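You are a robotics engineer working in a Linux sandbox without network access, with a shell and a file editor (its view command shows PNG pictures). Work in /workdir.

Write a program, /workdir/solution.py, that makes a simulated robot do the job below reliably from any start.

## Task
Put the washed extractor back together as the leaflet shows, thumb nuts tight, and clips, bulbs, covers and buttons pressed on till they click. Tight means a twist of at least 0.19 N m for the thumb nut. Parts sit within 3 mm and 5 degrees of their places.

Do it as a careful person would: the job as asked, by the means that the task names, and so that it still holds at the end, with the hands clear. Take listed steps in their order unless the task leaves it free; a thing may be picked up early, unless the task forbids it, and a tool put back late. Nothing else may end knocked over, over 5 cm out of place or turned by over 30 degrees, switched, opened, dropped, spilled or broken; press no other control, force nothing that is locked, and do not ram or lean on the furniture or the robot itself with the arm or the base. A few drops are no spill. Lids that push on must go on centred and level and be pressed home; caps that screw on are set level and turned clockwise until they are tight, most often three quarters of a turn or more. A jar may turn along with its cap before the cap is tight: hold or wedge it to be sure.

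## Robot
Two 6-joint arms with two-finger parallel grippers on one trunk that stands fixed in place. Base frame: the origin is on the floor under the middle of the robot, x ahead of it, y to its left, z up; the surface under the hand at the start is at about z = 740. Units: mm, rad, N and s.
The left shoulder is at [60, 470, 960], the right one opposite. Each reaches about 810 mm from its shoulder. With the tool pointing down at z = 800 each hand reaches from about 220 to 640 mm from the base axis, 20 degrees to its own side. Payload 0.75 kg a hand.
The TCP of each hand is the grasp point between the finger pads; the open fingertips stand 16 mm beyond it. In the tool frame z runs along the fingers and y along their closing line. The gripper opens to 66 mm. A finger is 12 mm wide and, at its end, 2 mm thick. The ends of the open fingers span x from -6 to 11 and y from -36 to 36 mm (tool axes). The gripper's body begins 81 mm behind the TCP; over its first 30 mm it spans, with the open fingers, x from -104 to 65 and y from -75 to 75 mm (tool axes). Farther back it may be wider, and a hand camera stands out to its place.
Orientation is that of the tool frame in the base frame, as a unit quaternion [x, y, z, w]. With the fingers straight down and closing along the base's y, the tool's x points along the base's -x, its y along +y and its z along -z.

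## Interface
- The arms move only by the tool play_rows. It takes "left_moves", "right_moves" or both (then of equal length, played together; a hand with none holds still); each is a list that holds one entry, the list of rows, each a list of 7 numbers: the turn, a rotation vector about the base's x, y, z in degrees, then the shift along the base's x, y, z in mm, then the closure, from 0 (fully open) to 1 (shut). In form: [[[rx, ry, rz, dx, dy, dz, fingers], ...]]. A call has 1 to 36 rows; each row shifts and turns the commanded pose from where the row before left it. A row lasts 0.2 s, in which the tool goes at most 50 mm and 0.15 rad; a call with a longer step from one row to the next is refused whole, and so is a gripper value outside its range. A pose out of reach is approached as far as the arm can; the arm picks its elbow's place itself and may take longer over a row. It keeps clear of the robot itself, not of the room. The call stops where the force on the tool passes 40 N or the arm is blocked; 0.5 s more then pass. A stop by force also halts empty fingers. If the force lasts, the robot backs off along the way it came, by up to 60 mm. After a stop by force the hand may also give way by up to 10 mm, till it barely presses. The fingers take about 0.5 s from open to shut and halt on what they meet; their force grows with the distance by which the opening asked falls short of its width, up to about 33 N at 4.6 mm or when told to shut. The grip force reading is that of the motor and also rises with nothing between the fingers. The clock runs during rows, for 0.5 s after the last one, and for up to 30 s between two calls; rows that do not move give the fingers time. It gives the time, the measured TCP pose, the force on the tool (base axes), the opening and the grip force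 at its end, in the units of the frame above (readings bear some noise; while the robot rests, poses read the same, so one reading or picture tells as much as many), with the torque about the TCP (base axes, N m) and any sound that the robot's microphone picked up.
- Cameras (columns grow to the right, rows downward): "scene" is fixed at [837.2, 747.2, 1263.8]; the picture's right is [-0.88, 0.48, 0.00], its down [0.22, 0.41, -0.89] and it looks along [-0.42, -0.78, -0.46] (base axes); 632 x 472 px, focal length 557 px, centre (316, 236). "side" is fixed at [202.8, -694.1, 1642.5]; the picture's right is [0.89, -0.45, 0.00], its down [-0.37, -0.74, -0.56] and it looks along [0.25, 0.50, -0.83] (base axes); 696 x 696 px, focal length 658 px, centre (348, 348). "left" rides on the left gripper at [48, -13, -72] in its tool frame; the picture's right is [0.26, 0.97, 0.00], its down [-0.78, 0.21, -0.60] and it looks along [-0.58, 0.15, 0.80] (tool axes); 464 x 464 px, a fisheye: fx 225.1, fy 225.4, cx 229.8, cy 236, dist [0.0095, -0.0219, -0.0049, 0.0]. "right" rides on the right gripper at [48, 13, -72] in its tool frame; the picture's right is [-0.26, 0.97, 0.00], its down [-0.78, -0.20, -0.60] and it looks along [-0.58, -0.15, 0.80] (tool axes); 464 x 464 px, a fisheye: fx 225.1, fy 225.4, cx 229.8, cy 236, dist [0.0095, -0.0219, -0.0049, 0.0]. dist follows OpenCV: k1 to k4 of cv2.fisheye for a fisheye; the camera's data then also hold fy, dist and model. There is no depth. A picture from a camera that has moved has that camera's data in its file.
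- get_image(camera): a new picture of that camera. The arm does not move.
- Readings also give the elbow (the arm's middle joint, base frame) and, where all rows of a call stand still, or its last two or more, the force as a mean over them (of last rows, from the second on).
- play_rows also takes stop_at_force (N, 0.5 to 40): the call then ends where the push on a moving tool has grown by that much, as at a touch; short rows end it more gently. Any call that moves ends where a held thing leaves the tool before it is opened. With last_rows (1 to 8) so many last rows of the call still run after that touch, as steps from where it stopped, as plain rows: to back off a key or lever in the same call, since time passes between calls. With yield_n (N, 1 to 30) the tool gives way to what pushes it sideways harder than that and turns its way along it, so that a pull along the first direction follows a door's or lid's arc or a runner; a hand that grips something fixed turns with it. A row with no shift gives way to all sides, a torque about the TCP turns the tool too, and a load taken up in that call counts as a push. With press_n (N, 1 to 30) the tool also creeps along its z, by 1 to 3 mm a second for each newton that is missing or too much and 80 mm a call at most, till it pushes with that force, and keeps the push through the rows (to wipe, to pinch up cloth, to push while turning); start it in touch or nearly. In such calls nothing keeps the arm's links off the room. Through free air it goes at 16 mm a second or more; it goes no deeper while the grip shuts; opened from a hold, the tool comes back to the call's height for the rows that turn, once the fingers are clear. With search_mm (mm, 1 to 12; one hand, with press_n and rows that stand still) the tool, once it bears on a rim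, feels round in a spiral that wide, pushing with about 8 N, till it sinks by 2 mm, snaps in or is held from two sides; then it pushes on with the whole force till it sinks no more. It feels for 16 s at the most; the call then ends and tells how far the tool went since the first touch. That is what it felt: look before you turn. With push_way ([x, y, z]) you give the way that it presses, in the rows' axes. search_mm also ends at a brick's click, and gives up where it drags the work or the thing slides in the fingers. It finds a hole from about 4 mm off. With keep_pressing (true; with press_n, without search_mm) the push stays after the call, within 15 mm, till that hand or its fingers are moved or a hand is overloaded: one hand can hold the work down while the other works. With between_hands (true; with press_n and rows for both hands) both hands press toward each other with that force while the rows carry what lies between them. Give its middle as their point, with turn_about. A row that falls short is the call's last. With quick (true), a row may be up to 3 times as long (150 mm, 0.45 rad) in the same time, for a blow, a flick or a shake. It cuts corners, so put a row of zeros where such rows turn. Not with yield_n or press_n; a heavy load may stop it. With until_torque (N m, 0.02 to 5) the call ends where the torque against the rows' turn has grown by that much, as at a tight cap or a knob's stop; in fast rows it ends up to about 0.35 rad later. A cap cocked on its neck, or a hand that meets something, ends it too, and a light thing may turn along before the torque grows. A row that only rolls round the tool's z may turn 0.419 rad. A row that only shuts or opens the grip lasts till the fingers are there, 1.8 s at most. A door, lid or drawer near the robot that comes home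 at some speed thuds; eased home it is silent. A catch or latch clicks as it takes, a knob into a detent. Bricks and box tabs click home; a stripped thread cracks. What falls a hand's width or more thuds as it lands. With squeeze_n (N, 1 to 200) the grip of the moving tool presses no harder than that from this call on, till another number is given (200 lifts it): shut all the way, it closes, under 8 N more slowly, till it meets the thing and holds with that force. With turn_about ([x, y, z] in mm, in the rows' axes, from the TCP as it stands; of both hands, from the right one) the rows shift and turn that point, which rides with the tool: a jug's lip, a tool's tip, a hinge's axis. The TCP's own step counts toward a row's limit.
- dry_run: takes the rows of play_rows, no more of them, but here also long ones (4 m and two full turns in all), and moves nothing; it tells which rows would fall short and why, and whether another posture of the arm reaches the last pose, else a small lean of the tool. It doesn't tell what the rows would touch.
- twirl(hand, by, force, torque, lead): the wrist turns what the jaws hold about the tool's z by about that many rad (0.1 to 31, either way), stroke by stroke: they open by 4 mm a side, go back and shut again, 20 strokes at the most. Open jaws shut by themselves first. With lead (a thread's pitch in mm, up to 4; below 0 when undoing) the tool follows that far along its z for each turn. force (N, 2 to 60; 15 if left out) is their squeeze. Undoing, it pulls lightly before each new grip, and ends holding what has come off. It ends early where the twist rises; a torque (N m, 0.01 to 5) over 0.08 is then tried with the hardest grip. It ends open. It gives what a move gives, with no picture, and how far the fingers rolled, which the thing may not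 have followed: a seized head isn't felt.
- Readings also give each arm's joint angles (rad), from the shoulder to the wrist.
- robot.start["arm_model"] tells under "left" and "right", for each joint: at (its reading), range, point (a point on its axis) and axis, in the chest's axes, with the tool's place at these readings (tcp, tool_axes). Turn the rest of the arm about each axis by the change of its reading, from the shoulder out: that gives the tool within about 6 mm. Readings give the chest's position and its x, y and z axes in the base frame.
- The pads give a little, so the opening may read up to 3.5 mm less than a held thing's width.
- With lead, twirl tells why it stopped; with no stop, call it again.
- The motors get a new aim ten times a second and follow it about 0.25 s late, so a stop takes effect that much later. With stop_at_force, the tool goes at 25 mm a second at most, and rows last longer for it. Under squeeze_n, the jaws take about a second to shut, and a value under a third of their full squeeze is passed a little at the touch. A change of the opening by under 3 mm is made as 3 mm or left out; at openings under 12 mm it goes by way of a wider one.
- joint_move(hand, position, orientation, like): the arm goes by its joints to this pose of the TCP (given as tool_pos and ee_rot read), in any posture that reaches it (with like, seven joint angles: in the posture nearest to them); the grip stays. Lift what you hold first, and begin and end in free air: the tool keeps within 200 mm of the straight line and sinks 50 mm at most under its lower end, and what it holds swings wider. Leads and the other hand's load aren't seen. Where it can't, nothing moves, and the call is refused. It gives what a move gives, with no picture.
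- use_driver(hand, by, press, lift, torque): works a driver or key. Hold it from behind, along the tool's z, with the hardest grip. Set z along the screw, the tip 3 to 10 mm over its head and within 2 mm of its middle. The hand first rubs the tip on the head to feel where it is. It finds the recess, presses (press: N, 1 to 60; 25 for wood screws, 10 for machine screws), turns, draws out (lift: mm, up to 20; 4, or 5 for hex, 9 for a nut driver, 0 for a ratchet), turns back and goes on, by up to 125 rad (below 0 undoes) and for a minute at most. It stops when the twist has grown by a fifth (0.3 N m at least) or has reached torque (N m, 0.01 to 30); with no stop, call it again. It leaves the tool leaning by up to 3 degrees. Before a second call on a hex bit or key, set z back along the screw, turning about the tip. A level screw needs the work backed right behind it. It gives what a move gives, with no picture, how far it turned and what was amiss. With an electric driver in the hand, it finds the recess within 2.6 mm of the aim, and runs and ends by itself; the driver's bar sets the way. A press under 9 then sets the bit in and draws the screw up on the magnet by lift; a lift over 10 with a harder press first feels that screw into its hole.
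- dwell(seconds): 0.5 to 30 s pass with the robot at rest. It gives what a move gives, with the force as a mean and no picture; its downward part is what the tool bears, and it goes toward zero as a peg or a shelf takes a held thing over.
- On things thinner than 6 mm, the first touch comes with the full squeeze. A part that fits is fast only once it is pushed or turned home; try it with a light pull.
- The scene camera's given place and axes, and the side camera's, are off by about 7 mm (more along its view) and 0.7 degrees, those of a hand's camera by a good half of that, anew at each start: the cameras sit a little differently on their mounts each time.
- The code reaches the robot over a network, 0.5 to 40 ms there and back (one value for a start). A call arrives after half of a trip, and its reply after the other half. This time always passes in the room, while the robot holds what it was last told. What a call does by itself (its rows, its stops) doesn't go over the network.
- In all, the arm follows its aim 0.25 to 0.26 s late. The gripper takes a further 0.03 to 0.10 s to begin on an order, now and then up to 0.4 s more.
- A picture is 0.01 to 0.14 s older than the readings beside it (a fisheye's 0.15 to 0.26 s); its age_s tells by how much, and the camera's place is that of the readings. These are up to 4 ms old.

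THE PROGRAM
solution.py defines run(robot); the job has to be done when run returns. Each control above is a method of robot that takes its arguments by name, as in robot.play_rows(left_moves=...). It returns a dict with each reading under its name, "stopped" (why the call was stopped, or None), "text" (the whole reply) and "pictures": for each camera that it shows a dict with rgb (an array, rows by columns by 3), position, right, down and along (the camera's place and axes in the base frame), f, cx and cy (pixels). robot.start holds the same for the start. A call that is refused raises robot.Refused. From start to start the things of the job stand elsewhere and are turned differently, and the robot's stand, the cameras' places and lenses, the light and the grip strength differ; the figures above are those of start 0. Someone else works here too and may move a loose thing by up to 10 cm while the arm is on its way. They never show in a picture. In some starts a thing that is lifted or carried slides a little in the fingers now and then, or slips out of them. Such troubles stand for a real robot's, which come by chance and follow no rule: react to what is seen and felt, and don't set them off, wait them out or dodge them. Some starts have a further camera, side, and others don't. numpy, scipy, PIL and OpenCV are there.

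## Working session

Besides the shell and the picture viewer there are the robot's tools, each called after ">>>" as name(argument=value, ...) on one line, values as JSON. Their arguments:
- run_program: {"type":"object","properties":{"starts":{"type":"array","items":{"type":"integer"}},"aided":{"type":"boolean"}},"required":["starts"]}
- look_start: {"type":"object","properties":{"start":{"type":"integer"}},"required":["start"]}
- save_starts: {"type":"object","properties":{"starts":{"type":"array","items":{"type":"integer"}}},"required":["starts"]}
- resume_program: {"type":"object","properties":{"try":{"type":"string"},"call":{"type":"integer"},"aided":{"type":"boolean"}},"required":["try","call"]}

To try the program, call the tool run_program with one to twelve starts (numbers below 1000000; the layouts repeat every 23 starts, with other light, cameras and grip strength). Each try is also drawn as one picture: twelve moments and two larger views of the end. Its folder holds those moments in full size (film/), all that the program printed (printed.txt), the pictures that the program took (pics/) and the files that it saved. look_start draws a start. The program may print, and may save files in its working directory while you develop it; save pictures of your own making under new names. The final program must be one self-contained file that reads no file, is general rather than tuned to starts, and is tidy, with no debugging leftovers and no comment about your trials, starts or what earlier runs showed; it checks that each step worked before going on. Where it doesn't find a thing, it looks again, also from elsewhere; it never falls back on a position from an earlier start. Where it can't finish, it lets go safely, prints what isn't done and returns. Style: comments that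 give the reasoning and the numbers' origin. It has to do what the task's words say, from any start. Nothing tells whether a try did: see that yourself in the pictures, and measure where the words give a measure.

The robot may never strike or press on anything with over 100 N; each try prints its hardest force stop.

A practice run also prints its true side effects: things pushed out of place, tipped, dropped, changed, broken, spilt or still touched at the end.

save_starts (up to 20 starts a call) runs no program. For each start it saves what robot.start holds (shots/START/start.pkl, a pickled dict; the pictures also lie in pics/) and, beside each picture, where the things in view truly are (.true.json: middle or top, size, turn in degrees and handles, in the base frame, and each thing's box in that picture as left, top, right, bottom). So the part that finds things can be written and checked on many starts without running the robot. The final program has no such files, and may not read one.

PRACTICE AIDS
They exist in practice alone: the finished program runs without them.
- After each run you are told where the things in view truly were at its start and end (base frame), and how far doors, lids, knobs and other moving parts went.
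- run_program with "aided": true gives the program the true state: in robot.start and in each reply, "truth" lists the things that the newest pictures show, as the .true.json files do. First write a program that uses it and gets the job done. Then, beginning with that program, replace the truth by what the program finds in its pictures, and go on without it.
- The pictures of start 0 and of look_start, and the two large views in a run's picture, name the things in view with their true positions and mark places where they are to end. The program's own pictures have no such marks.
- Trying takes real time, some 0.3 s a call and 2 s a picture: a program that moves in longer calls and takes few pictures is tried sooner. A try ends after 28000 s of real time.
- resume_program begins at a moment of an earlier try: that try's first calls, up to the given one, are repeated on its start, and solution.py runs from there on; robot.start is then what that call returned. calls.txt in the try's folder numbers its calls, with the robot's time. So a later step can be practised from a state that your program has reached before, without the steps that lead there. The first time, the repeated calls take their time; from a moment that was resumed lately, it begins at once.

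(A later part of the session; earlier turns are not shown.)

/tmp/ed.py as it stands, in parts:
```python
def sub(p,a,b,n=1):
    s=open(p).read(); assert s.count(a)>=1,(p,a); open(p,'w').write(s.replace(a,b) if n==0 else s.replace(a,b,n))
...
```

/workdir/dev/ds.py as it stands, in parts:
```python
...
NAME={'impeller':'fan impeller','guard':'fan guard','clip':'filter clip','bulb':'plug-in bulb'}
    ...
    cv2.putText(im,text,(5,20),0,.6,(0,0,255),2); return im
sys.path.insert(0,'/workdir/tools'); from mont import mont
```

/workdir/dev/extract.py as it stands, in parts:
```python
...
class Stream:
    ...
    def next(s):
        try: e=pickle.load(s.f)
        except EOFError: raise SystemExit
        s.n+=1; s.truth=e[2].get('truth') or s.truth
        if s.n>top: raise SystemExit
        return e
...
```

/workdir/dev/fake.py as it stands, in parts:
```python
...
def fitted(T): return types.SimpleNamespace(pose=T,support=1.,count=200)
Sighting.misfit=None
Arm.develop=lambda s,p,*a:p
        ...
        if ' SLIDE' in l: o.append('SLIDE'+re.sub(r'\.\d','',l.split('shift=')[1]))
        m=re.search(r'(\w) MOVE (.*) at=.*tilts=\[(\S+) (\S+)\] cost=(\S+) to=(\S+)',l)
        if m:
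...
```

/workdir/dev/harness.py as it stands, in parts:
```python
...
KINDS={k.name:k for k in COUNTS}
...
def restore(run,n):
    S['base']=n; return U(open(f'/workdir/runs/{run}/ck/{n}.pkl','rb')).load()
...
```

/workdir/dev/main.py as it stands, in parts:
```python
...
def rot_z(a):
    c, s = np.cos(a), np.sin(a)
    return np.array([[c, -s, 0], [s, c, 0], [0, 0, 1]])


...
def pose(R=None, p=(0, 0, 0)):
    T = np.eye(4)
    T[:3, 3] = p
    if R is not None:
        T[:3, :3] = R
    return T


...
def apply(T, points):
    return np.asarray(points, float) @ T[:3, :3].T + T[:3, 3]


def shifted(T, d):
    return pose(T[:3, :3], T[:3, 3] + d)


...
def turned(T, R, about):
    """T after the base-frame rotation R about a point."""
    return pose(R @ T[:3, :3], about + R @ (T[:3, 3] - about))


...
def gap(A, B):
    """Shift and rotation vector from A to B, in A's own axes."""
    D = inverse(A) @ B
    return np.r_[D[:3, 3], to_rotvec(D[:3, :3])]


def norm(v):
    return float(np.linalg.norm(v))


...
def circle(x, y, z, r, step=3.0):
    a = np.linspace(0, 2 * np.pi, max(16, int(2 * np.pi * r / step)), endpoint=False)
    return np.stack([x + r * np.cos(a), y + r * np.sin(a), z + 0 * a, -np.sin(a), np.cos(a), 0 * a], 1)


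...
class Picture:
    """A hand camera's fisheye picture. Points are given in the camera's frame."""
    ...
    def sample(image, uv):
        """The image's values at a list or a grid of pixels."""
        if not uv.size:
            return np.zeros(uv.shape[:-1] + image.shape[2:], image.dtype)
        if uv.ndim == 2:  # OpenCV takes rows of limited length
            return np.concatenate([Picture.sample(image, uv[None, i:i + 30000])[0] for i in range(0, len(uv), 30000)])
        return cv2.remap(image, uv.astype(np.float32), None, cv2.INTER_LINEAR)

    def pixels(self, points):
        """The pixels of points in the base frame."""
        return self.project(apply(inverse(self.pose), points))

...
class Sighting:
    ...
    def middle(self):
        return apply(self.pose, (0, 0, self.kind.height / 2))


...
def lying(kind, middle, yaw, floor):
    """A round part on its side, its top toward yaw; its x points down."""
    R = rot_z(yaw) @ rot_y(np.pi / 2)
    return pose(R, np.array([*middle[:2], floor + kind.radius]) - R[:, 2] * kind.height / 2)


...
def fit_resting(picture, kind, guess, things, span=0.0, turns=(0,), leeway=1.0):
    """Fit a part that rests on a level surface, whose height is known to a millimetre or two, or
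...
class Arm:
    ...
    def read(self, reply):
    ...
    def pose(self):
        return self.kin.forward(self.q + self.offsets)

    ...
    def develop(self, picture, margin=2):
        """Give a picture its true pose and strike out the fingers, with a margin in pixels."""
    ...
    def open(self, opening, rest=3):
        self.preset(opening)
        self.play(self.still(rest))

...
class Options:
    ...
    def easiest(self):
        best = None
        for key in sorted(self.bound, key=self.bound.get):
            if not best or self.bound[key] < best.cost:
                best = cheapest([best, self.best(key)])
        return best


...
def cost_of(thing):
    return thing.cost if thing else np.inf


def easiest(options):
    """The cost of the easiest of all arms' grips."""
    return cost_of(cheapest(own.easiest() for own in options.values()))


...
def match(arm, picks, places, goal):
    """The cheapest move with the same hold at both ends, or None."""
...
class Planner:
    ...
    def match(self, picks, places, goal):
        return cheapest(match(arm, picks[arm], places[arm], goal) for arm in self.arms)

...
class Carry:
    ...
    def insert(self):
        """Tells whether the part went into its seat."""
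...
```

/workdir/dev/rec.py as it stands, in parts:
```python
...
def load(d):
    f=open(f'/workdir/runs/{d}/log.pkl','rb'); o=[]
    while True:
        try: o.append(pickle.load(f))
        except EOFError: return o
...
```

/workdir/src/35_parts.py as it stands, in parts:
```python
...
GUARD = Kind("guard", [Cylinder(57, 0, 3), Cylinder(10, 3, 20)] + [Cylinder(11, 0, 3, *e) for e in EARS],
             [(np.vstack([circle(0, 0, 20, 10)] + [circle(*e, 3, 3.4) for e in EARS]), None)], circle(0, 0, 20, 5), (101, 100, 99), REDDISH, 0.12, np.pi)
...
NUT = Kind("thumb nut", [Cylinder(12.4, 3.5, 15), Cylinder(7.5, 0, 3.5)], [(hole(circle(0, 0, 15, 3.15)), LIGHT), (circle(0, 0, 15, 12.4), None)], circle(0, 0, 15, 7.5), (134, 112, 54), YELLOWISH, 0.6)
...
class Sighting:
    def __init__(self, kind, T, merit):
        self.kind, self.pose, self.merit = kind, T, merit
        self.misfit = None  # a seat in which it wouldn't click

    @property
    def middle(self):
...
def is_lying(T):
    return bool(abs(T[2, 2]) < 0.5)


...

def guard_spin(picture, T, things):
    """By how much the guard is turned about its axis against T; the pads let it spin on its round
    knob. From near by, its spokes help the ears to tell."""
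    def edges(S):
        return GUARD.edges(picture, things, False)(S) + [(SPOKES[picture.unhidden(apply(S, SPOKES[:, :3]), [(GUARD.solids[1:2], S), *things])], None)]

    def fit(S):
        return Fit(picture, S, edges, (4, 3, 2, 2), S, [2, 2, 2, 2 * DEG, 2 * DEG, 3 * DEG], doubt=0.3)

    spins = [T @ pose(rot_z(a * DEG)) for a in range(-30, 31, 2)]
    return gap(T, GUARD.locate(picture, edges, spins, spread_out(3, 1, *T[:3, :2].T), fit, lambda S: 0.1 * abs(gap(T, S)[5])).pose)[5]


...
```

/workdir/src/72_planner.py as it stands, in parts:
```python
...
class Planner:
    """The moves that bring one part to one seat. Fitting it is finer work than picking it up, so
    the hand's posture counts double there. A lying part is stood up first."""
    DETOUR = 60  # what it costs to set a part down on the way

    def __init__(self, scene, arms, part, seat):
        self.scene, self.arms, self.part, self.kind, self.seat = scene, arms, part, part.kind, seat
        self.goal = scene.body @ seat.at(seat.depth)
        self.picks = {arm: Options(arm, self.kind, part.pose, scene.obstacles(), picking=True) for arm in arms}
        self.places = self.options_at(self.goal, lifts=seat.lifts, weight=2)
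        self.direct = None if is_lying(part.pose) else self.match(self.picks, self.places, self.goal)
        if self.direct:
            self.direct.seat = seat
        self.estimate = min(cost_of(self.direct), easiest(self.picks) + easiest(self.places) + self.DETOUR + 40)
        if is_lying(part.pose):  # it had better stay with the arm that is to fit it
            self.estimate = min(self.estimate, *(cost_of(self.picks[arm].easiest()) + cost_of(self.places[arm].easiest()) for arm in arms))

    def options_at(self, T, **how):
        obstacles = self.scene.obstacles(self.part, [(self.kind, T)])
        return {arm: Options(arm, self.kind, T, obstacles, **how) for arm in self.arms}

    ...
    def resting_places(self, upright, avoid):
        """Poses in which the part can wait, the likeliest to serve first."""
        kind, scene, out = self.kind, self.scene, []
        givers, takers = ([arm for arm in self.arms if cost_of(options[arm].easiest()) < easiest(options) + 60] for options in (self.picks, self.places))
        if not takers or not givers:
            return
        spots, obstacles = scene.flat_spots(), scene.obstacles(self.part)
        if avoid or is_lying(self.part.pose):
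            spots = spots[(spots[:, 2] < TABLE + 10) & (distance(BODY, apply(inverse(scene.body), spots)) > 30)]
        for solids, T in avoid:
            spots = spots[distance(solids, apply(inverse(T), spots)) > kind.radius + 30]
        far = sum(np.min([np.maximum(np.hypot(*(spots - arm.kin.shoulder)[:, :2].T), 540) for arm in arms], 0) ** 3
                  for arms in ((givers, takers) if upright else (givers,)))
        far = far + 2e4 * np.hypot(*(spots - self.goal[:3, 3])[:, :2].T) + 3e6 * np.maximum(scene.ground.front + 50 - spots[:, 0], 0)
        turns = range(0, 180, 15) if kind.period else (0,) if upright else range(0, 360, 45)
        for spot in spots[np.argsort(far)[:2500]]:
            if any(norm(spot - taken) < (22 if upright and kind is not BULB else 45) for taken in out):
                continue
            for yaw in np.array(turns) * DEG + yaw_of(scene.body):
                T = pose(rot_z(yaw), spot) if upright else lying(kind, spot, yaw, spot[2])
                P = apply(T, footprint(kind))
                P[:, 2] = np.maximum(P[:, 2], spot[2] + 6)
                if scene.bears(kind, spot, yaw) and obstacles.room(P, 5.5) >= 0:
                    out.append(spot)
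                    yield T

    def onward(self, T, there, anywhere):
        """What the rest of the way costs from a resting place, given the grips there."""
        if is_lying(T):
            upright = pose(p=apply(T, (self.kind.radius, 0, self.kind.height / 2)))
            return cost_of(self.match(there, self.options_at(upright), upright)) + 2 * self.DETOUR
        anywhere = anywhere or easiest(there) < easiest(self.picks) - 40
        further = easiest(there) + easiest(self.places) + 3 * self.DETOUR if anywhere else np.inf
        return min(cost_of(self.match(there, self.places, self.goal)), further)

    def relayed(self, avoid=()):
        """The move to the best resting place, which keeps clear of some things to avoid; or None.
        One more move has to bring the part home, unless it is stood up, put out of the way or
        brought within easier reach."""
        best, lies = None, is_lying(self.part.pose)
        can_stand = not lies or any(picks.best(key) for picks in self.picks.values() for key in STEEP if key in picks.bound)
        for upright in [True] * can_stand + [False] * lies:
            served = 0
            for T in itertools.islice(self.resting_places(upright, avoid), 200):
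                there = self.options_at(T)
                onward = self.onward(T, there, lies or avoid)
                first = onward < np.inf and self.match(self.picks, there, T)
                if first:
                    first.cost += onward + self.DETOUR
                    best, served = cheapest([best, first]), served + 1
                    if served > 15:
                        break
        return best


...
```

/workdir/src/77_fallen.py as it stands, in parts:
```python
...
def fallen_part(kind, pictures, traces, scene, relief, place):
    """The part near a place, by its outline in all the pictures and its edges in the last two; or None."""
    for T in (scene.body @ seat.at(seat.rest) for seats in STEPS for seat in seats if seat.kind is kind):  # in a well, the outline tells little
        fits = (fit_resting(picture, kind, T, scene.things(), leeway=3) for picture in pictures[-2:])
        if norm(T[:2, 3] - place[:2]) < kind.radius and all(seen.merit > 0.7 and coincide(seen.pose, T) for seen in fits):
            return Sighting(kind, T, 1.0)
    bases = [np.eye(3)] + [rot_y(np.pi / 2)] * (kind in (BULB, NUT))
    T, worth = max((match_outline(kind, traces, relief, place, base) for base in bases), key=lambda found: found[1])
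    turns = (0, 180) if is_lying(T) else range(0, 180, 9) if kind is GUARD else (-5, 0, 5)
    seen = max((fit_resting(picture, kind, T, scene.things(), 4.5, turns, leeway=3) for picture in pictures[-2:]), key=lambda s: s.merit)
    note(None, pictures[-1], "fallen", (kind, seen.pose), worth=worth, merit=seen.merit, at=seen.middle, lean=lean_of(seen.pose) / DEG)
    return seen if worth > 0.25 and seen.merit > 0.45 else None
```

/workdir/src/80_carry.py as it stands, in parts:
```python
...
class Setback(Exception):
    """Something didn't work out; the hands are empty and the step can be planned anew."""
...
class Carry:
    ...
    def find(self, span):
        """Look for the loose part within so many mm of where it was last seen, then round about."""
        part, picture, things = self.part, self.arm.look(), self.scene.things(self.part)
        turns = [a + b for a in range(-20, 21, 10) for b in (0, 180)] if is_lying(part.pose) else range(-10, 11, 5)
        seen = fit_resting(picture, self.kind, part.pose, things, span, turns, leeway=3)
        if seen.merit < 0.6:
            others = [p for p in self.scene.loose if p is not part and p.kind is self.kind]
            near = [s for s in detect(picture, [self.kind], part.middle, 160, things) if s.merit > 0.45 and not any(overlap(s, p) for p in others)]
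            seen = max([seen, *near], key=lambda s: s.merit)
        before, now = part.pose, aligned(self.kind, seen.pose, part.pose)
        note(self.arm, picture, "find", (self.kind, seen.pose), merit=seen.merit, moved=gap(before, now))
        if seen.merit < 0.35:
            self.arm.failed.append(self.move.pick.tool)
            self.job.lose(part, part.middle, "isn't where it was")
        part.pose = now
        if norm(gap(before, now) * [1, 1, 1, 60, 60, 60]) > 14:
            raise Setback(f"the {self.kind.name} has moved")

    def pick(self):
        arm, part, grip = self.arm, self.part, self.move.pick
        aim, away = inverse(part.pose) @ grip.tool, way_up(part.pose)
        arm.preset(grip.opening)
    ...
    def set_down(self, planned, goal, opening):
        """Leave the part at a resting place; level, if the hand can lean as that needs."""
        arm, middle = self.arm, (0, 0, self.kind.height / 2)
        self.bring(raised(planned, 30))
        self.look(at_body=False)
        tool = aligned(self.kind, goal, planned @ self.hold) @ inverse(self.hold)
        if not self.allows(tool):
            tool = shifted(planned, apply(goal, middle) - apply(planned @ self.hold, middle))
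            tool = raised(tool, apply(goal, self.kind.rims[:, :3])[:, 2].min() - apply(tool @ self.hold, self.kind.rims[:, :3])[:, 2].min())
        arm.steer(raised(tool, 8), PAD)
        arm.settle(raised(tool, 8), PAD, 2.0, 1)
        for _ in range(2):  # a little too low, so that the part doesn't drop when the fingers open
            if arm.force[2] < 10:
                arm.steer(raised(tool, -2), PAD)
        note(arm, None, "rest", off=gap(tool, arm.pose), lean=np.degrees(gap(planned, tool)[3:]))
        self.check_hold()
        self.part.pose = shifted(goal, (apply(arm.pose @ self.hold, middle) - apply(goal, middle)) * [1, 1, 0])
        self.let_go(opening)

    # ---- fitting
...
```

```bash
cd /workdir && cat > dev/at.py <<'EOF'
"""pictures of a logged run, developed as the program saw them"""
import sys; sys.path.insert(0,'/workdir/dev')
from ds import *
import rec, re
class Run:
    def __init__(s,run):
        s.run=run; s.L=rec.load(run); s.cks=sorted(int(os.path.basename(f)[:-4]) for f in glob.glob(f'/workdir/runs/{run}/ck/*.pkl')); s.jobs={}
        s.notes=[l.rstrip('\n') for l in open(f'/workdir/runs/{run}/notes.txt')]
    def job(s,n):
        c=max(c for c in s.cks if c<=n)
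        if c not in s.jobs: s.jobs[c]=restore(s.run,c)
        return s.jobs[c]
    def pic(s,n):
        name,kw,r,_=s.L[n]; assert name=='get_image',name
        arm=next(a for a in s.job(n).arms if a.name==kw['camera']); arm.read(s.L[n-1][2])
        return arm.develop(Picture(r['pictures'][arm.name])), r.get('truth')
EOF
cat > /tmp/dir.py <<'EOF'
import sys; sys.path.insert(0,'/workdir/dev')
from at import *
for run in sys.argv[1:]:
    R=Run(run)
    for l in R.notes:
        m=re.match(r'(\d+) t\d+ [lr] find (bulb|thumb nut) merit=(\S+)',l)
        if not m: continue
        n=int(m[1]); k=KINDS[m[2]]; p,tr=R.pic(n); sc=R.job(n).scene
        c=[t for t in tr if t['name']==NAME.get(k.name,k.name) and t.get('tilt',0)>60]
        if not c: continue
        tip=apply(p.tool,PAD); t=min(c,key=lambda t:norm(np.array(t['centre'])[:2]-tip[:2]))
        if norm(np.array(t['centre'])[:2]-tip[:2])>70: continue
        things=[(BODY,sc.body),(LEAFLET,sc.leaflet)]
        best=max((fit_resting(p,k,lying(k,np.array(t['centre']),a*DEG,t['centre'][2]-k.radius),things,12,range(-20,21,10),3) for a in range(0,360,45)),key=lambda s:s.merit)
        mid=best.middle; flip=turned(best.pose,rot_z(np.pi),mid)
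        a=fit_resting(p,k,best.pose,things,6,range(-20,21,10),3); b=fit_resting(p,k,flip,things,6,range(-20,21,10),3)
        both=fit_resting(p,k,best.pose,things,6,[x+y for x in range(-20,21,10) for y in (0,180)],3)
        d=lambda s:int(np.degrees(np.arctan2(s.pose[1,2],s.pose[0,2])))
        print(run[4:],n,k.name[:5],'logged',m[3],'| best %.2f %4d other %.2f %4d joint %.2f %4d'%(a.merit,d(a),b.merit,d(b),both.merit,d(both)),'| true yaw',t.get('yaw'),'tilt',t.get('tilt'),flush=True)
EOF
(timeout 500 python3 /tmp/dir.py 029_start186 029_start184 029_start185 029_start192 > /tmp/dir1.txt 2>&1 &) ; timeout 500 python3 /tmp/dir.py 029_start193 029_start194 029_start196 029_start200 029_start201 029_start203 029_start204 029_start206 > /tmp/dir2.txt 2>&1; sleep 5; cat /tmp/dir1.txt /tmp/dir2.txt | cut -c1-140
```

```text
start186 789 thumb logged 0.90 | best 0.89 -127 other 0.57   43 joint 0.89 -127 | true yaw -38.0 tilt 90
start186 792 thumb logged 0.89 | best 0.86 -127 other 0.55   52 joint 0.86 -127 | true yaw -38.0 tilt 90
start186 807 thumb logged 0.62 | best 0.85  178 other 0.60   -2 joint 0.60   -2 | true yaw -91.0 tilt 90
start186 810 thumb logged 0.60 | best 0.83  178 other 0.57   -1 joint 0.57   -1 | true yaw -91.0 tilt 90
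start186 813 thumb logged 0.63 | best 0.92  178 other 0.63   -1 joint 0.63   -1 | true yaw -91.0 tilt 90
start186 831 thumb logged 0.10 | best 0.94   -1 other 0.58 -174 joint 0.94   -1 | true yaw -91.0 tilt 90
start186 843 thumb logged 0.59 | best 0.90    0 other 0.61  179 joint 0.61  179 | true yaw -91.0 tilt 90
start186 846 thumb logged 0.63 | best 0.93   -2 other 0.63  178 joint 0.63  178 | true yaw -91.0 tilt 90
start186 849 thumb logged 0.61 | best 0.90   -1 other 0.64  179 joint 0.64  179 | true yaw -91.0 tilt 90
start186 864 thumb logged 0.62 | best 0.92    0 other 0.60  179 joint 0.60  179 | true yaw -91.0 tilt 90
start186 867 thumb logged 0.59 | best 0.90   -2 other 0.62  178 joint 0.62  178 | true yaw -91.0 tilt 90
start186 883 thumb logged 0.16 | best 0.93    0 other 0.61  179 joint 0.61  179 | true yaw -91.0 tilt 90
start186 901 thumb logged 0.69 | best 0.95   -1 other 0.68  179 joint 0.68  179 | true yaw -91.0 tilt 90
start186 904 thumb logged 0.42 | best 0.90    0 other 0.39  168 joint 0.88    0 | true yaw -91.0 tilt 90
start186 907 thumb logged 0.48 | best 0.93    0 other 0.48  179 joint 0.48  179 | true yaw -91.0 tilt 90
start186 923 thumb logged 0.95 | best 0.40  139 other 0.42  -39 joint 0.40  139 | true yaw 164.0 tilt 180
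start186 926 thumb logged 0.91 | best 0.42  -11 other 0.35 -168 joint 0.35 -168 | true yaw 164.0 tilt 180
start186 1582 bulb logged 0.97 | best 0.98 -168 other 0.71   13 joint 0.98 -168 | true yaw 12.0 tilt 90
start186 1585 bulb logged 0.93 | best 0.94 -168 other 0.76   11 joint 0.94 -168 | true yaw 12.0 tilt 90
start186 1631 bulb logged 0.79 | best 0.79   27 other 0.36 -152 joint 0.79   27 | true yaw 118.0 tilt 90
start186 1634 bulb logged 0.80 | best 0.81   27 other 0.35 -152 joint 0.81   27 | true yaw 118.0 tilt 90
start184 1332 bulb logged 0.79 | best 0.79  151 other 0.48  -28 joint 0.79  151 | true yaw -28.0 tilt 90
start184 1335 bulb logged 0.92 | best 0.92  151 other 0.46  -28 joint 0.92  151 | true yaw -28.0 tilt 90
start184 1353 bulb logged 0.95 | best 0.96  -91 other 0.65   84 joint 0.96  -91 | true yaw 179.0 tilt 90
start184 1356 bulb logged 0.94 | best 0.94  -91 other 0.76   89 joint 0.94  -91 | true yaw 179.0 tilt 90
start184 1403 bulb logged 0.83 | best 0.81  -10 other 0.35 -178 joint 0.81  -10 | true yaw 169.0 tilt 90
start184 1406 bulb logged 0.70 | best 0.68  -10 other 0.29  168 joint 0.68  -10 | true yaw 169.0 tilt 90
start185 1311 bulb logged 0.82 | best 0.82  134 other 0.44  -46 joint 0.82  134 | true yaw -45.0 tilt 90
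start185 1314 bulb logged 0.93 | best 0.95  134 other 0.38  -45 joint 0.95  134 | true yaw -45.0 tilt 90
start185 1330 bulb logged 0.97 | best 0.97  178 other 0.63    0 joint 0.97  178 | true yaw -91.0 tilt 90
start185 1334 bulb logged 0.91 | best 0.91  179 other 0.65   -1 joint 0.91  179 | true yaw -91.0 tilt 90
start185 1380 bulb logged 0.90 | best 0.92   37 other 0.32 -145 joint 0.92   37 | true yaw -142.0 tilt 90
start185 1383 bulb logged 0.93 | best 0.89   37 other 0.31 -139 joint 0.89   37 | true yaw -142.0 tilt 90
start185 1402 bulb logged 0.94 | best 0.95   42 other 0.64 -137 joint 0.95   42 | true yaw -47.0 tilt 90
start185 1405 bulb logged 0.93 | best 0.93   43 other 0.75 -138 joint 0.93   43 | true yaw -47.0 tilt 90
start192 1143 bulb logged 0.78 | best 0.79  -91 other 0.27   74 joint 0.79  -91 | true yaw 89.0 tilt 90
start192 1146 bulb logged 0.81 | best 0.83  -91 other 0.29   91 joint 0.83  -91 | true yaw 89.0 tilt 90
start192 1161 bulb logged 0.93 | best 0.91  -81 other 0.59   98 joint 0.91  -81 | true yaw 9.0 tilt 90
start192 1164 bulb logged 0.87 | best 0.89  -81 other 0.65   98 joint 0.89  -81 | true yaw 9.0 tilt 90
start192 1211 bulb logged 0.84 | best 0.81   38 other 0.36 -142 joint 0.81   38 | true yaw -142.0 tilt 90
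start192 1214 bulb logged 0.80 | best 0.82   38 other 0.32 -143 joint 0.82   38 | true yaw -142.0 tilt 90
start193 1277 bulb logged 0.88 | best 0.96   71 other 0.58 -109 joint 0.96   71 | true yaw -109.0 tilt 90
start193 1280 bulb logged 0.95 | best 0.95   71 other 0.65 -112 joint 0.95   71 | true yaw -109.0 tilt 90
start193 1329 bulb logged 0.76 | best 0.73  138 other 0.33  -41 joint 0.73  138 | true yaw -42.0 tilt 90
start193 1332 bulb logged 0.88 | best 0.89  138 other 0.32  -42 joint 0.89  138 | true yaw -42.0 tilt 90
start193 1350 bulb logged 0.95 | best 0.96  -40 other 0.58  139 joint 0.96  -40 | true yaw 50.0 tilt 90
start193 1353 bulb logged 0.87 | best 0.86  -40 other 0.71  140 joint 0.86  -40 | true yaw 50.0 tilt 90
start194 1390 bulb logged 0.93 | best 0.93  110 other 0.61  -69 joint 0.93  110 | true yaw -160.0 tilt 90
start194 1394 bulb logged 0.88 | best 0.91  110 other 0.63  -66 joint 0.91  110 | true yaw -160.0 tilt 90
start194 1463 bulb logged 0.93 | best 0.97  -54 other 0.63  123 joint 0.97  -54 | true yaw -145.0 tilt 90
start194 1466 bulb logged 0.91 | best 0.89  -54 other 0.60  121 joint 0.89  -54 | true yaw -145.0 tilt 90
start196 1580 bulb logged 0.96 | best 0.96 -174 other 0.77    8 joint 0.96 -174 | true yaw 4.0 tilt 90
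start196 1583 bulb logged 0.92 | best 0.93 -174 other 0.77    4 joint 0.93 -174 | true yaw 4.0 tilt 90
start196 1630 bulb logged 0.79 | best 0.78 -136 other 0.40   43 joint 0.78 -136 | true yaw 43.0 tilt 90
start196 1633 bulb logged 0.84 | best 0.84 -136 other 0.29   30 joint 0.84 -136 | true yaw 43.0 tilt 90
start196 1651 bulb logged 0.93 | best 0.93  -21 other 0.49  155 joint 0.93  -21 | true yaw 68.0 tilt 90
start196 1654 bulb logged 0.95 | best 0.97  -21 other 0.57  154 joint 0.97  -21 | true yaw 68.0 tilt 90
start196 1657 bulb logged 0.88 | best 0.91  -21 other 0.64  161 joint 0.88  -21 | true yaw 68.0 tilt 90
start200 1535 bulb logged 0.83 | best 0.83  -10 other 0.42  171 joint 0.83  -10 | true yaw 169.0 tilt 90
start200 1538 bulb logged 0.81 | best 0.82  -10 other 0.34  170 joint 0.82  -10 | true yaw 169.0 tilt 90
start200 1553 bulb logged 0.95 | best 0.96   41 other 0.61 -135 joint 0.96   41 | true yaw 131.0 tilt 90
start200 1556 bulb logged 0.92 | best 0.92   41 other 0.68 -141 joint 0.92   41 | true yaw 131.0 tilt 90
start200 1603 bulb logged 0.95 | best 0.93   92 other 0.63  -91 joint 0.93   92 | true yaw -88.0 tilt 90
start200 1606 bulb logged 0.94 | best 0.96   92 other 0.63  -85 joint 0.96   92 | true yaw -88.0 tilt 90
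start201 1177 bulb logged 0.92 | best 0.92   60 other 0.59 -120 joint 0.92   60 | true yaw -30.0 tilt 90
start201 1180 bulb logged 0.92 | best 0.93   61 other 0.66 -118 joint 0.93   61 | true yaw -30.0 tilt 90
start201 1223 bulb logged 0.74 | best 0.72  130 other 0.29  -64 joint 0.72  130 | true yaw -49.0 tilt 90
start201 1226 bulb logged 0.86 | best 0.85  131 other 0.24  -49 joint 0.85  131 | true yaw -49.0 tilt 90
start201 1241 bulb logged 0.91 | best 0.89  -72 other 0.66  102 joint 0.89  -72 | true yaw -163.0 tilt 90
start201 1244 bulb logged 0.92 | best 0.93  -73 other 0.60  102 joint 0.93  -73 | true yaw -163.0 tilt 90
start201 1247 bulb logged 0.88 | best 0.89  -72 other 0.69  104 joint 0.89  -72 | true yaw -163.0 tilt 90
start203 901 bulb logged 0.86 | best 0.84  175 other 0.51   -5 joint 0.84  175 | true yaw -3.0 tilt 90
start203 904 bulb logged 0.94 | best 0.95  176 other 0.45   -4 joint 0.95  176 | true yaw -3.0 tilt 90
start203 1122 bulb logged 0.93 | best 0.93  132 other 0.56  -45 joint 0.93  132 | true yaw -47.0 tilt 90
start203 1125 bulb logged 0.87 | best 0.87  132 other 0.68  -45 joint 0.87  132 | true yaw -47.0 tilt 90
start203 1176 bulb logged 0.92 | best 0.92  -91 other 0.66   85 joint 0.92  -91 | true yaw -1.0 tilt 90
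start203 1179 bulb logged 0.92 | best 0.89  -91 other 0.72   87 joint 0.89  -91 | true yaw -1.0 tilt 90
start204 880 bulb logged 0.80 | best 0.80  -13 other 0.28  164 joint 0.80  -13 | true yaw 166.0 tilt 90
start204 883 bulb logged 0.88 | best 0.89  -13 other 0.30  166 joint 0.89  -13 | true yaw 166.0 tilt 90
start204 1487 bulb logged 0.92 | best 0.92  -45 other 0.71  131 joint 0.92  -45 | true yaw 44.0 tilt 90
start204 1490 bulb logged 0.91 | best 0.91  -46 other 0.70  129 joint 0.91  -46 | true yaw 44.0 tilt 90
start204 1536 bulb logged 0.92 | best 0.93 -139 other 0.50   41 joint 0.93 -139 | true yaw 40.0 tilt 90
start204 1539 bulb logged 0.89 | best 0.89 -139 other 0.67   39 joint 0.89 -139 | true yaw 40.0 tilt 90
start206 1327 bulb logged 0.92 | best 0.93  124 other 0.58  -51 joint 0.93  124 | true yaw -55.0 tilt 90
start206 1330 bulb logged 0.92 | best 0.91  124 other 0.68  -59 joint 0.91  124 | true yaw -55.0 tilt 90
start206 1380 bulb logged 0.92 | best 0.92 -137 other 0.64   31 joint 0.92 -137 | true yaw 43.0 tilt 90
start206 1384 bulb logged 0.91 | best 0.92 -137 other 0.72   41 joint 0.92 -137 | true yaw 43.0 tilt 90
```

```bash
cd /workdir && grep -h "MOVE bulb" runs/029_*/notes.txt runs/028_*/notes.txt | sed 's/.*tilts=/tilts=/' | awk '/seat/{print}' | sed 's/.*cost=//; s/ to.*//' | sort -n | tr '\n' ' '; echo; cat > /tmp/inv.py <<'EOF'
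import sys; sys.path.insert(0,'/workdir/dev')
from at import *
R=Run('029_start186'); ims=[]
for n in (766,769,923,926):
    p,tr=R.pic(n); tip=apply(p.tool,PAD); t=min((t for t in tr if 'nut' in t['name']),key=lambda t:norm(np.array(t['centre'])[:2]-tip[:2]))
    s=fit_resting(p,NUT,pose(p=np.array(t['centre'])-7.5*UP),[],12,leeway=3)
    u=p.pixels(s.middle[None])[0].astype(int); ims.append(cv2.resize(p.raw[u[1]-45:u[1]+45,u[0]-45:u[0]+45,::-1],None,fx=4,fy=4,interpolation=cv2.INTER_CUBIC)); print(n,s.merit,t)
cv2.imwrite('/workdir/v/m1.png',np.hstack(ims))
EOF
python3 /tmp/inv.py
```

```text
15.72 15.75 15.81 15.88 15.90 15.95 15.95 16.05 16.07 16.08 16.09 16.12 16.15 16.15 16.15 16.16 16.17 16.17 16.18 16.23 16.23 16.24 16.26 16.27 16.30 16.31 16.32 16.35 16.36 16.39 16.51 16.54 16.55 16.57 16.59 16.66 16.78 16.83 16.86 17.03 17.20 17.60 17.64 18.36 20.19 40.34 67.49 68.15 
766 1.0 {'name': 'thumb nut', 'centre': [353.0, 16.0, 747.0], 'size': [25.0, 25.0, 15.0], 'yaw': 10.0, 'tilt': 0, 'foot_top_z': [740.0, 755.0]}
769 1.0 {'name': 'thumb nut', 'centre': [353.0, 16.0, 747.0], 'size': [25.0, 25.0, 15.0], 'yaw': 10.0, 'tilt': 0, 'foot_top_z': [740.0, 755.0]}
923 0.9716981132075472 {'name': 'thumb nut', 'centre': [492.0, -312.0, 751.0], 'size': [25.0, 25.0, 15.0], 'yaw': 164.0, 'tilt': 180, 'foot_top_z': [744.0, 759.0]}
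926 0.9134615384615384 {'name': 'thumb nut', 'centre': [492.0, -312.0, 751.0], 'size': [25.0, 25.0, 15.0], 'yaw': 164.0, 'tilt': 180, 'foot_top_z': [744.0, 759.0]}
```

View /workdir/v/m1.png

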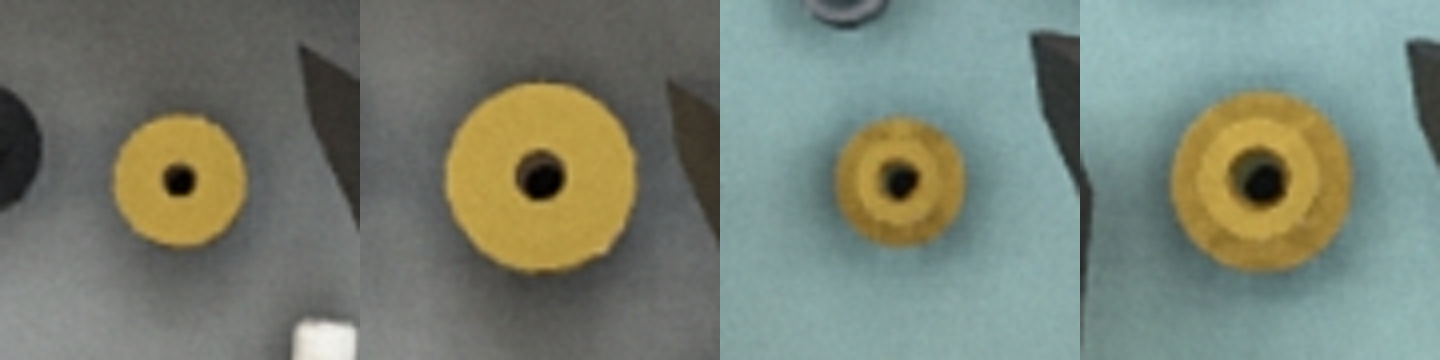

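```bash
cd /workdir && cat > /tmp/inv2.py <<'EOF'
import sys; sys.path.insert(0,'/workdir/dev')
from at import *
def ratio(p,T):
    a,b=(np.log(p.sample(p.raw,p.pixels(apply(T,circle(0,0,z,r,1.5)[:,:3])))[:,:2].mean(1)+1) for z,r in ((15,5.8),(15,10)))
    return np.median(a)-np.median(b)
for run in sys.argv[1:]:
    R=Run(run); out=[]
    for l in R.notes:
        m=re.match(r'(\d+) t\d+ [lr] find (thumb nut) merit=(\S+)',l)
        if not m: continue
        n=int(m[1]); p,tr=R.pic(n); tip=apply(p.tool,PAD)
        c=[t for t in tr if 'nut' in t['name']]
        if not c: continue
        t=min(c,key=lambda t:norm(np.array(t['centre'])[:2]-tip[:2]))
        if 30<t['tilt']<150 or norm(np.array(t['centre'])[:2]-tip[:2])>70: continue
        s=fit_resting(p,NUT,pose(p=np.array(t['centre'])-7.5*UP),[],12,leeway=3)
        out.append('%s%.3f'%('INV' if t['tilt']>150 else '',ratio(p,s.pose)))
    print(run,' '.join(out),flush=True)
EOF
(timeout 500 python3 /tmp/inv2.py $(ls runs | grep ^028) > /tmp/dir1.txt 2>&1 &) ; timeout 500 python3 /tmp/inv2.py $(ls runs | grep ^029) > /tmp/dir2.txt 2>&1; sleep 8; cat /tmp/dir1.txt /tmp/dir2.txt | cut -c1-200; cat src/70_plan.py | sed -n 1,110p
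```

```text
028_start164 -0.003 0.004 0.000 -0.011 0.005 0.005 0.000 -0.003
028_start165 0.008 0.008 0.006 0.006 0.004 0.002
028_start166 0.004 -0.000 0.000 0.002 0.004 0.004 -0.002 0.007
028_start167 -0.004 0.000 0.006 0.019 0.004 0.009
028_start168 0.010 -0.009 0.004 0.004 0.007 0.040 -0.007 -0.008
028_start169 0.010 -0.009 0.009 0.008 -0.005 0.007
028_start172 0.014 -0.014 -0.014 0.012 -0.004 0.002 -0.003 0.002 0.000 0.009 -0.004 0.000
028_start174 0.004 0.000 0.012 -0.000 0.000 -0.004 -0.004 0.000
028_start175 0.002 0.006 0.000 0.006 0.009 -0.010 0.005 -0.004
028_start176 0.000 0.009 0.002 0.003 0.002 0.000
028_start179 -0.008 0.008 -0.010 0.007 0.008 0.009 -0.004 -0.013
028_start182 0.004 0.007 -0.010 0.006 0.002 0.014 -0.007 -0.010
029_start184 0.002 0.005 -0.010 0.000 0.006 0.028 0.007 0.004
029_start185 -0.016 0.002 0.000 0.015 0.006 -0.006
029_start186 0.005 0.006 0.008 -0.002 -0.002 0.006 0.004 -0.006 INV0.194 INV0.176
029_start192 -0.003 -0.004 0.004 -0.005 0.013 0.021
029_start193 0.000 -0.002 0.000 -0.012 -0.007 0.007 0.004 -0.004
029_start194 0.004 0.001 0.002 0.000 0.003 0.002
029_start196 0.007 0.007 0.002 -0.003 -0.004 -0.010 0.002 -0.004
029_start200 0.008 -0.003 0.005 0.001 -0.003 0.003 -0.002 0.000
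029_start201 0.005 -0.005 0.000 -0.010 -0.004 -0.009 0.003 -0.014
029_start203 -0.008 0.012 -0.004 -0.002 0.004 -0.010 -0.003 0.005
029_start204 0.008 0.003 0.004 0.004 0.000 -0.007
029_start206 -0.008 0.000 0.002 -0.002 0.005 0.010 -0.003 -0.002
# ----------------------------------------------------------------------------------------------
# Grips, and the room that they need
# ----------------------------------------------------------------------------------------------

TILTS = (0, 8, 15, 21, 27, 32, 36, 40, 44, 48, 52, -10, -20, -28, -35)
STEEP = (40, 44, 48, 52, 56, 60, -40, -45)  # a lying part is stood up by leaning the hand the other way
BULB_GRIP = 18.5  # the pads' middle over its foot
ALL_ROUND = range(0, 360, 15)
# How a standing part is gripped: the lowest fingertip's height over its foot, and the width
# between the pads for each heading of the hand in the part's frame.
TAB = {90: 8, 270: 8, 0: 39, 180: 39}
GRIPS = {kind: (tip, width if isinstance(width, dict) else dict.fromkeys(ALL_ROUND, width)) for kind, tip, width in (
    (IMPELLER, 7, 22), (GUARD, 8, 22), (CHARCOAL, 12, TAB), (GREASE, 10, {90: 8, 270: 8, 0: 44, 180: 44}), (CUP, 22, {0: 33, 180: 33}),
    (NUT, 4, 24.6), (CLIP, 8, 15.6), (BULB, 14, 16), (COVER, 15, 43), *((b, 7, 20) for b in BUTTONS.values()))}
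HOLLOWS = {IMPELLER: [Cylinder(41, 3, 99)]}
ROBOT_BASE = [Box(180, 700, 0, 880)]  # the hand is kept out of this by the arm's own control


def edge_points(corners, pairs, step):
    return np.vstack([np.linspace(corners[a], corners[b], int(norm(corners[a] - corners[b]) / step) + 2) for a, b in pairs])


def box_points(low, high, step):
    axes = [np.linspace(a, b, int((b - a) / step) + 2) for a, b in zip(low, high)]
    return np.stack(np.meshgrid(*axes), -1).reshape(-1, 3)


# A finger is a wedge. The side that its own camera can't see is as thick as the other one.
FAR_SIDE = np.array([(-0.8, 0, 16), (-0.8, 2, 16), (-23, 5, -30), (-22, 20, -30), (-31, 9, -62), (-31, 24, -62)])
FINGER_POINTS = np.vstack([edge_points(BLADE, ((0, 1), (2, 3), (1, 6), (2, 5), (5, 8)), 6), KNUCKLE,
                           edge_points(FAR_SIDE, ((0, 2), (1, 3), (2, 3), (2, 4), (3, 5)), 6)])
# The gripper's body fills its given bounds only as a cross: the rail, a housing, the camera.
HAND_POINTS = np.vstack([box_points((-24, -75, -111), (24, 75, -77), 14), box_points((-104, -24, -130), (-45, 24, -91), 14),
                         *(np.linspace((x, -25, z), (x, 25, z), 7) for x, z in ((45, -75), (56, -68), (66, -77), (58, -90)))])


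@functools.cache
def hand_cloud(opening):
    """Points on the gripper, and the room that each should have: more the farther it is from the tips."""
    points = np.vstack([*both_fingers(FINGER_POINTS, opening), HAND_POINTS])
    return points, 1.5 + 0.04 * np.linalg.norm(points - [4, 0, 16], axis=1).clip(0, 100) * (points[:, 2] < 8)


def tilt_of(T):
    """In degrees; above 0 the camera is on the hand's lower side."""
    return np.degrees(np.arctan2(-T[..., 2, 0], -T[..., 2, 2]))


@functools.cache
def grasp(kind, heading, tilt):
    """The tool's pose in the frame of a standing part."""
    R = tool_axes(heading * DEG, tilt * DEG)
    drop = -((BLADE[:2] - PAD) @ R[2]).min()
    return pose(R, (GRIPS[kind][0] + drop if kind is not BULB else BULB_GRIP) * UP - R @ PAD)


@dataclasses.dataclass
class Grip:
    """A tool pose on a part. Two grips have the same key if the part sits alike in the fingers.
    Askew, the pads turn the part as they close; lift is how far over its place it is let go."""
    key: object
    tool: np.ndarray
    width: float
    cost: float = 0.0
    askew: float = 0.0
    lift: float = 0.0
    opening: float = None


@functools.cache
def standing_grips(kind, lifts):
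    """Every way to have a standing part in the hand, in its frame."""
    out = []
    for (heading, width), lift in itertools.product(GRIPS[kind][1].items(), lifts):
        ends = kind in (CHARCOAL, GREASE) and heading % 180 == 0  # a tab's ends give a poor hold on its turn
        for tilt in TILTS if kind is not BULB else {*TILTS, *STEEP}:
            out.append(Grip((tilt, heading % 180) if kind.period else tilt, raised(grasp(kind, heading, tilt), lift), width, 12 * ends + lift, lift=lift))
    return out


@functools.cache
def lying_grips(kind, picking):
    """Every way to have a lying part in the hand, in a level frame at its foot with x toward its
    top. Only a square hold by its sides serves to stand it up; any other can bring it nearer."""
    def grip(key, heading, tilt, along, width, askew):
        R = tool_axes((heading + askew) * DEG, tilt * DEG)
        return Grip(key, pose(R, (along, 0, 0) - R @ PAD), width, 1.5 * abs(askew) + 15 * (width > 2 * kind.radius), askew * DEG)

    out, along = [], BULB_GRIP * kind.height / BULB.height
    for askew in (0, 15, -15, 30, -30, 45, -45) if picking else (0,):
        for heading, tilt in itertools.product((0, 180), TILTS):
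            out.append(grip((tilt, heading), heading, tilt, along, 2 * kind.radius, askew))
            out += [grip((tilt, heading + 90), heading + 90, tilt, kind.height / 2, kind.height, askew)] if abs(askew) < 20 else []
        out += [grip(key, 180 * (key < 0), key - 90 * np.sign(key), along, 2 * kind.radius, askew) for key in STEEP if abs(askew) < 20]
    return out


class Obstacles:
    """Things for the hand to keep clear of: each its solids, the hollows in them and its pose."""

    def __init__(self, things):
        self.things = [(solids, hollows, inverse(T)) for solids, hollows, T in things]
        corners = [apply(T, bounds(tuple(solids))) for solids, _, T in things]
        self.low, self.high = np.array([c.min(0) for c in corners]), np.array([c.max(0) for c in corners])

    def room(self, P, wanted, cap=0.0):
        """How much more room than wanted the tightest of the points has, up to a cap; any value
        below zero if it has less."""
        wanted, columns = np.broadcast_to(wanted, len(P)), np.ascontiguousarray(P.T)
        least = min(cap, 3 * (columns[2] - TABLE - wanted).min() + 2)
```

```bash
cd /workdir && cat > /tmp/e1.py <<'EOF'
import sys; sys.path.insert(0,'/workdir/tools')
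from ed import sub
sub('src/35_parts.py','''        self.misfit = None  # a seat in which it wouldn't click
''','''        self.misfit = None  # a seat in which it wouldn't click
        self.upended = False  # whether it is a nut that stands on its head
''')
sub('src/35_parts.py','''def guard_spin(picture, T, things):''','''def fit_either_way(picture, kind, guess, *how):
    """As fit_resting, but a lying part may point the other way. Its outline is much the same
    then, so only the merit of a whole fit tells."""
    ways = [guess] + [turned(guess, rot_z(np.pi), apply(guess, (0, 0, kind.height / 2)))] * is_lying(guess)
    return max((fit_resting(picture, kind, T, *how, leeway=3) for T in ways), key=lambda seen: seen.merit)


def shows_collar(picture, T):
    """Whether a standing nut is upside down. Its top is evenly light to within 4 %, while its
    collar is some 20 % lighter than the shaded ring round it."""
    rings = (apply(T, circle(0, 0, NUT.height, radius, 1.5)[:, :3]) for radius in (5.8, 10))
    inner, outer = (np.median(picture.sample(picture.raw, picture.pixels(ring))[:, :2].sum(1)) for ring in rings)
    return bool(inner > 1.12 * outer)


def guard_spin(picture, T, things):''')
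sub('src/77_fallen.py','''    turns = (0, 180) if is_lying(T) else range(0, 180, 9) if kind is GUARD else (-5, 0, 5)
    seen = max((fit_resting(picture, kind, T, scene.things(), 4.5, turns, leeway=3) for picture in pictures[-2:]), key=lambda s: s.merit)''',
'''    turns = range(0, 180, 9) if kind is GUARD else (-5, 0, 5)
    seen = max((fit_either_way(picture, kind, T, scene.things(), 4.5, turns) for picture in pictures[-2:]), key=lambda s: s.merit)''')
sub('src/80_carry.py','''        turns = [a + b for a in range(-20, 21, 10) for b in (0, 180)] if is_lying(part.pose) else range(-10, 11, 5)
        seen = fit_resting(picture, self.kind, part.pose, things, span, turns, leeway=3)
''','''        seen = fit_either_way(picture, self.kind, part.pose, things, span, range(-20, 21, 10) if is_lying(part.pose) else range(-10, 11, 5))
''')
sub('src/80_carry.py','''        part.pose = now
        if norm(gap(before, now) * [1, 1, 1, 60, 60, 60]) > 14:
            raise Setback(f"the {self.kind.name} has moved")
''','''        part.pose = now
        if self.kind is NUT and not (part.upended or is_lying(now)) and shows_collar(picture, now):
            part.upended = True
            raise Setback("the thumb nut is upside down")
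        if norm(gap(before, now) * [1, 1, 1, 60, 60, 60]) > 14:
            raise Setback(f"the {self.kind.name} has moved")
''')
sub('src/80_carry.py','''        self.part.pose = shifted(goal, (apply(arm.pose @ self.hold, middle) - apply(goal, middle)) * [1, 1, 0])
''','''        self.part.pose = shifted(goal, (apply(arm.pose @ self.hold, middle) - apply(goal, middle)) * [1, 1, 0])
        self.part.upended &= not is_lying(goal)
''')
sub('src/72_planner.py','''the hand's posture counts double there. A lying part is stood up first."""''','''the hand's posture counts double there. A lying part is stood up first, and one that is upside
    down is laid on its side before that."""''')
sub('src/72_planner.py','''self.direct = None if is_lying(part.pose) else self.match''','''self.direct = None if is_lying(part.pose) or part.upended else self.match''')
sub('src/72_planner.py','''        if avoid or is_lying(self.part.pose):
''','''        if avoid or is_lying(self.part.pose) or not upright:
''')
sub('src/72_planner.py','''            return cost_of(self.match(there, self.options_at(upright), upright)) + 2 * self.DETOUR
''','''            return cost_of(self.match(there, self.options_at(upright), upright)) + max(2 * self.DETOUR, easiest(self.places) + self.DETOUR)
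''')
sub('src/72_planner.py','''        for upright in [True] * can_stand + [False] * lies:
''','''        for upright in [False] if self.part.upended else [True] * can_stand + [False] * lies:
''')
EOF
python3 /tmp/e1.py && grep -n "misfit" dev/fake.py && sed -i 's/Sighting.misfit=None/Sighting.misfit=None; Sighting.upended=False/' dev/fake.py && grep -n "upended" dev/fake.py; bash tools/build.sh; grep -n -E "checkpoint|MOVE|TIGHT|SLIDE|slid off" runs/029_start186/notes.txt | awk -F: '$2+0<960' | cut -c1-170 | head -30; bash tools/ev.sh 029_start186 914 930 | cut -c1-160; cat dev/solution_full.py; sed -n 1,12p runs/029_start186/calls.txt | cut -c1-150
```

```text
24:Sighting.misfit=None
24:Sighting.misfit=None; Sighting.upended=False
2:94 t113 == checkpoint impeller
3:94 t113 l MOVE impeller at=[400.3 352.4 743.0] tilts=[15.0 15.0] cost=255.52 to=[340.0 -90.0 740.0]
11:114 t169 r MOVE impeller at=[341.6 -92.4 740.0] tilts=[21.0 21.0] cost=117.08 to=seat
48:179 t242 == checkpoint thumb nut
49:179 t242 r MOVE thumb nut at=[476.2 -320.3 743.4] tilts=[21.0 21.0] cost=94.78 to=seat
183:472 t652 r TIGHT  turned=6.25 firm=3 misses=0 z=-18.50
184:472 t652 == checkpoint guard
185:472 t652 r MOVE guard at=[435.0 -420.9 744.9] tilts=[21.0 21.0] cost=111.67 to=seat
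217:528 t716 == checkpoint thumb nut
218:528 t716 r MOVE thumb nut at=[316.7 -163.3 739.6] tilts=[8.0 8.0] cost=63.78 to=seat
322:740 t1047 r TIGHT  turned=6.35 firm=3 misses=0 z=3.39
323:740 t1047 l MOVE thumb nut at=[472.6 249.0 743.4] tilts=[-0.0 0.0] cost=239.15 to=[350.0 20.0 740.0]
331:762 t1079 r MOVE thumb nut at=[351.1 17.9 740.0] tilts=[-35.0 -35.0] cost=166.16 to=seat
339:786 t1132 r MOVE thumb nut at=[348.8 4.7 751.7] tilts=[0.0 0.0] cost=347.93 to=[377.5 -100.2 752.4]
347:804 t1159 r MOVE thumb nut at=[378.7 -99.0 752.4] tilts=[0.0 0.0] cost=348.54 to=[377.5 -100.2 752.4]
350:807 t1170 r MOVE thumb nut at=[360.2 -94.6 751.9] tilts=[0.0 0.0] cost=352.76 to=[377.5 -100.2 752.4]
358:828 t1200 r MOVE thumb nut at=[378.3 -99.1 752.4] tilts=[0.0 0.0] cost=348.54 to=[377.5 -100.2 752.4]
363:840 t1223 r MOVE thumb nut at=[359.2 -123.1 751.6] tilts=[0.0 0.0] cost=358.33 to=[377.5 -150.2 752.4]
366:843 t1231 r MOVE thumb nut at=[377.6 -123.9 751.2] tilts=[0.0 0.0] cost=359.91 to=[377.5 -100.2 752.4]
374:861 t1254 r MOVE thumb nut at=[377.7 -100.5 752.4] tilts=[0.0 0.0] cost=357.64 to=[377.5 -100.2 752.4]
382:880 t1277 r MOVE thumb nut at=[377.7 -99.5 752.4] tilts=[0.0 0.0] cost=357.65 to=[377.5 -100.2 752.4]
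388:898 t1301 r MOVE thumb nut at=[357.0 -118.1 751.7] tilts=[15.0 15.0] cost=411.45 to=[377.5 -150.2 752.4]
391:901 t1308 r MOVE thumb nut at=[376.0 -118.4 751.4] tilts=[-42.0 48.0] cost=371.15 to=[490.0 -310.0 744.0]
399:920 t1341 r MOVE thumb nut at=[490.7 -310.1 744.0] tilts=[-35.0 -35.0] cost=155.74 to=seat
914 r sight nut held=0.46 slid=[1.2 -0.3 0.1 0 -0.3 0] w=23.20
917 r rest off=[1.9 -0.5 0.8 0.4 -0.9 -0.3] lean=[0 0.2 0]
918 r eased F=[-1.8 -0.8 0.7]
920 r rose off=[0.9 0.7 -3.6]
920 r MOVE nut at=[490.7 -310.1 744] tilts=[-35 -35] cost=155.74 to=seat
923 r find nut merit=0.95 moved=[1 -1.1 -0.4 0 0 0]
926 r find nut merit=0.91 moved=[0.1 0.1 -0.6 0 0 0]
930 r grip off=[0.1 1.1 0 0.5 -0.4 0.3] missed=0.90 width=23.80 want=24.60
import sys; sys.path.insert(0,'/workdir/dev')
from harness import *
def run(robot): full(robot)
1 3.9 s play_rows
2 7.8 s play_rows
3 9.2 s play_rows
4 10.3 s dwell
5 10.3 s get_image
6 12.3 s play_rows
7 13.4 s dwell
8 13.4 s get_image
9 15.4 s play_rows
10 16.5 s dwell
11 16.5 s get_image
12 18.5 s play_rows
```

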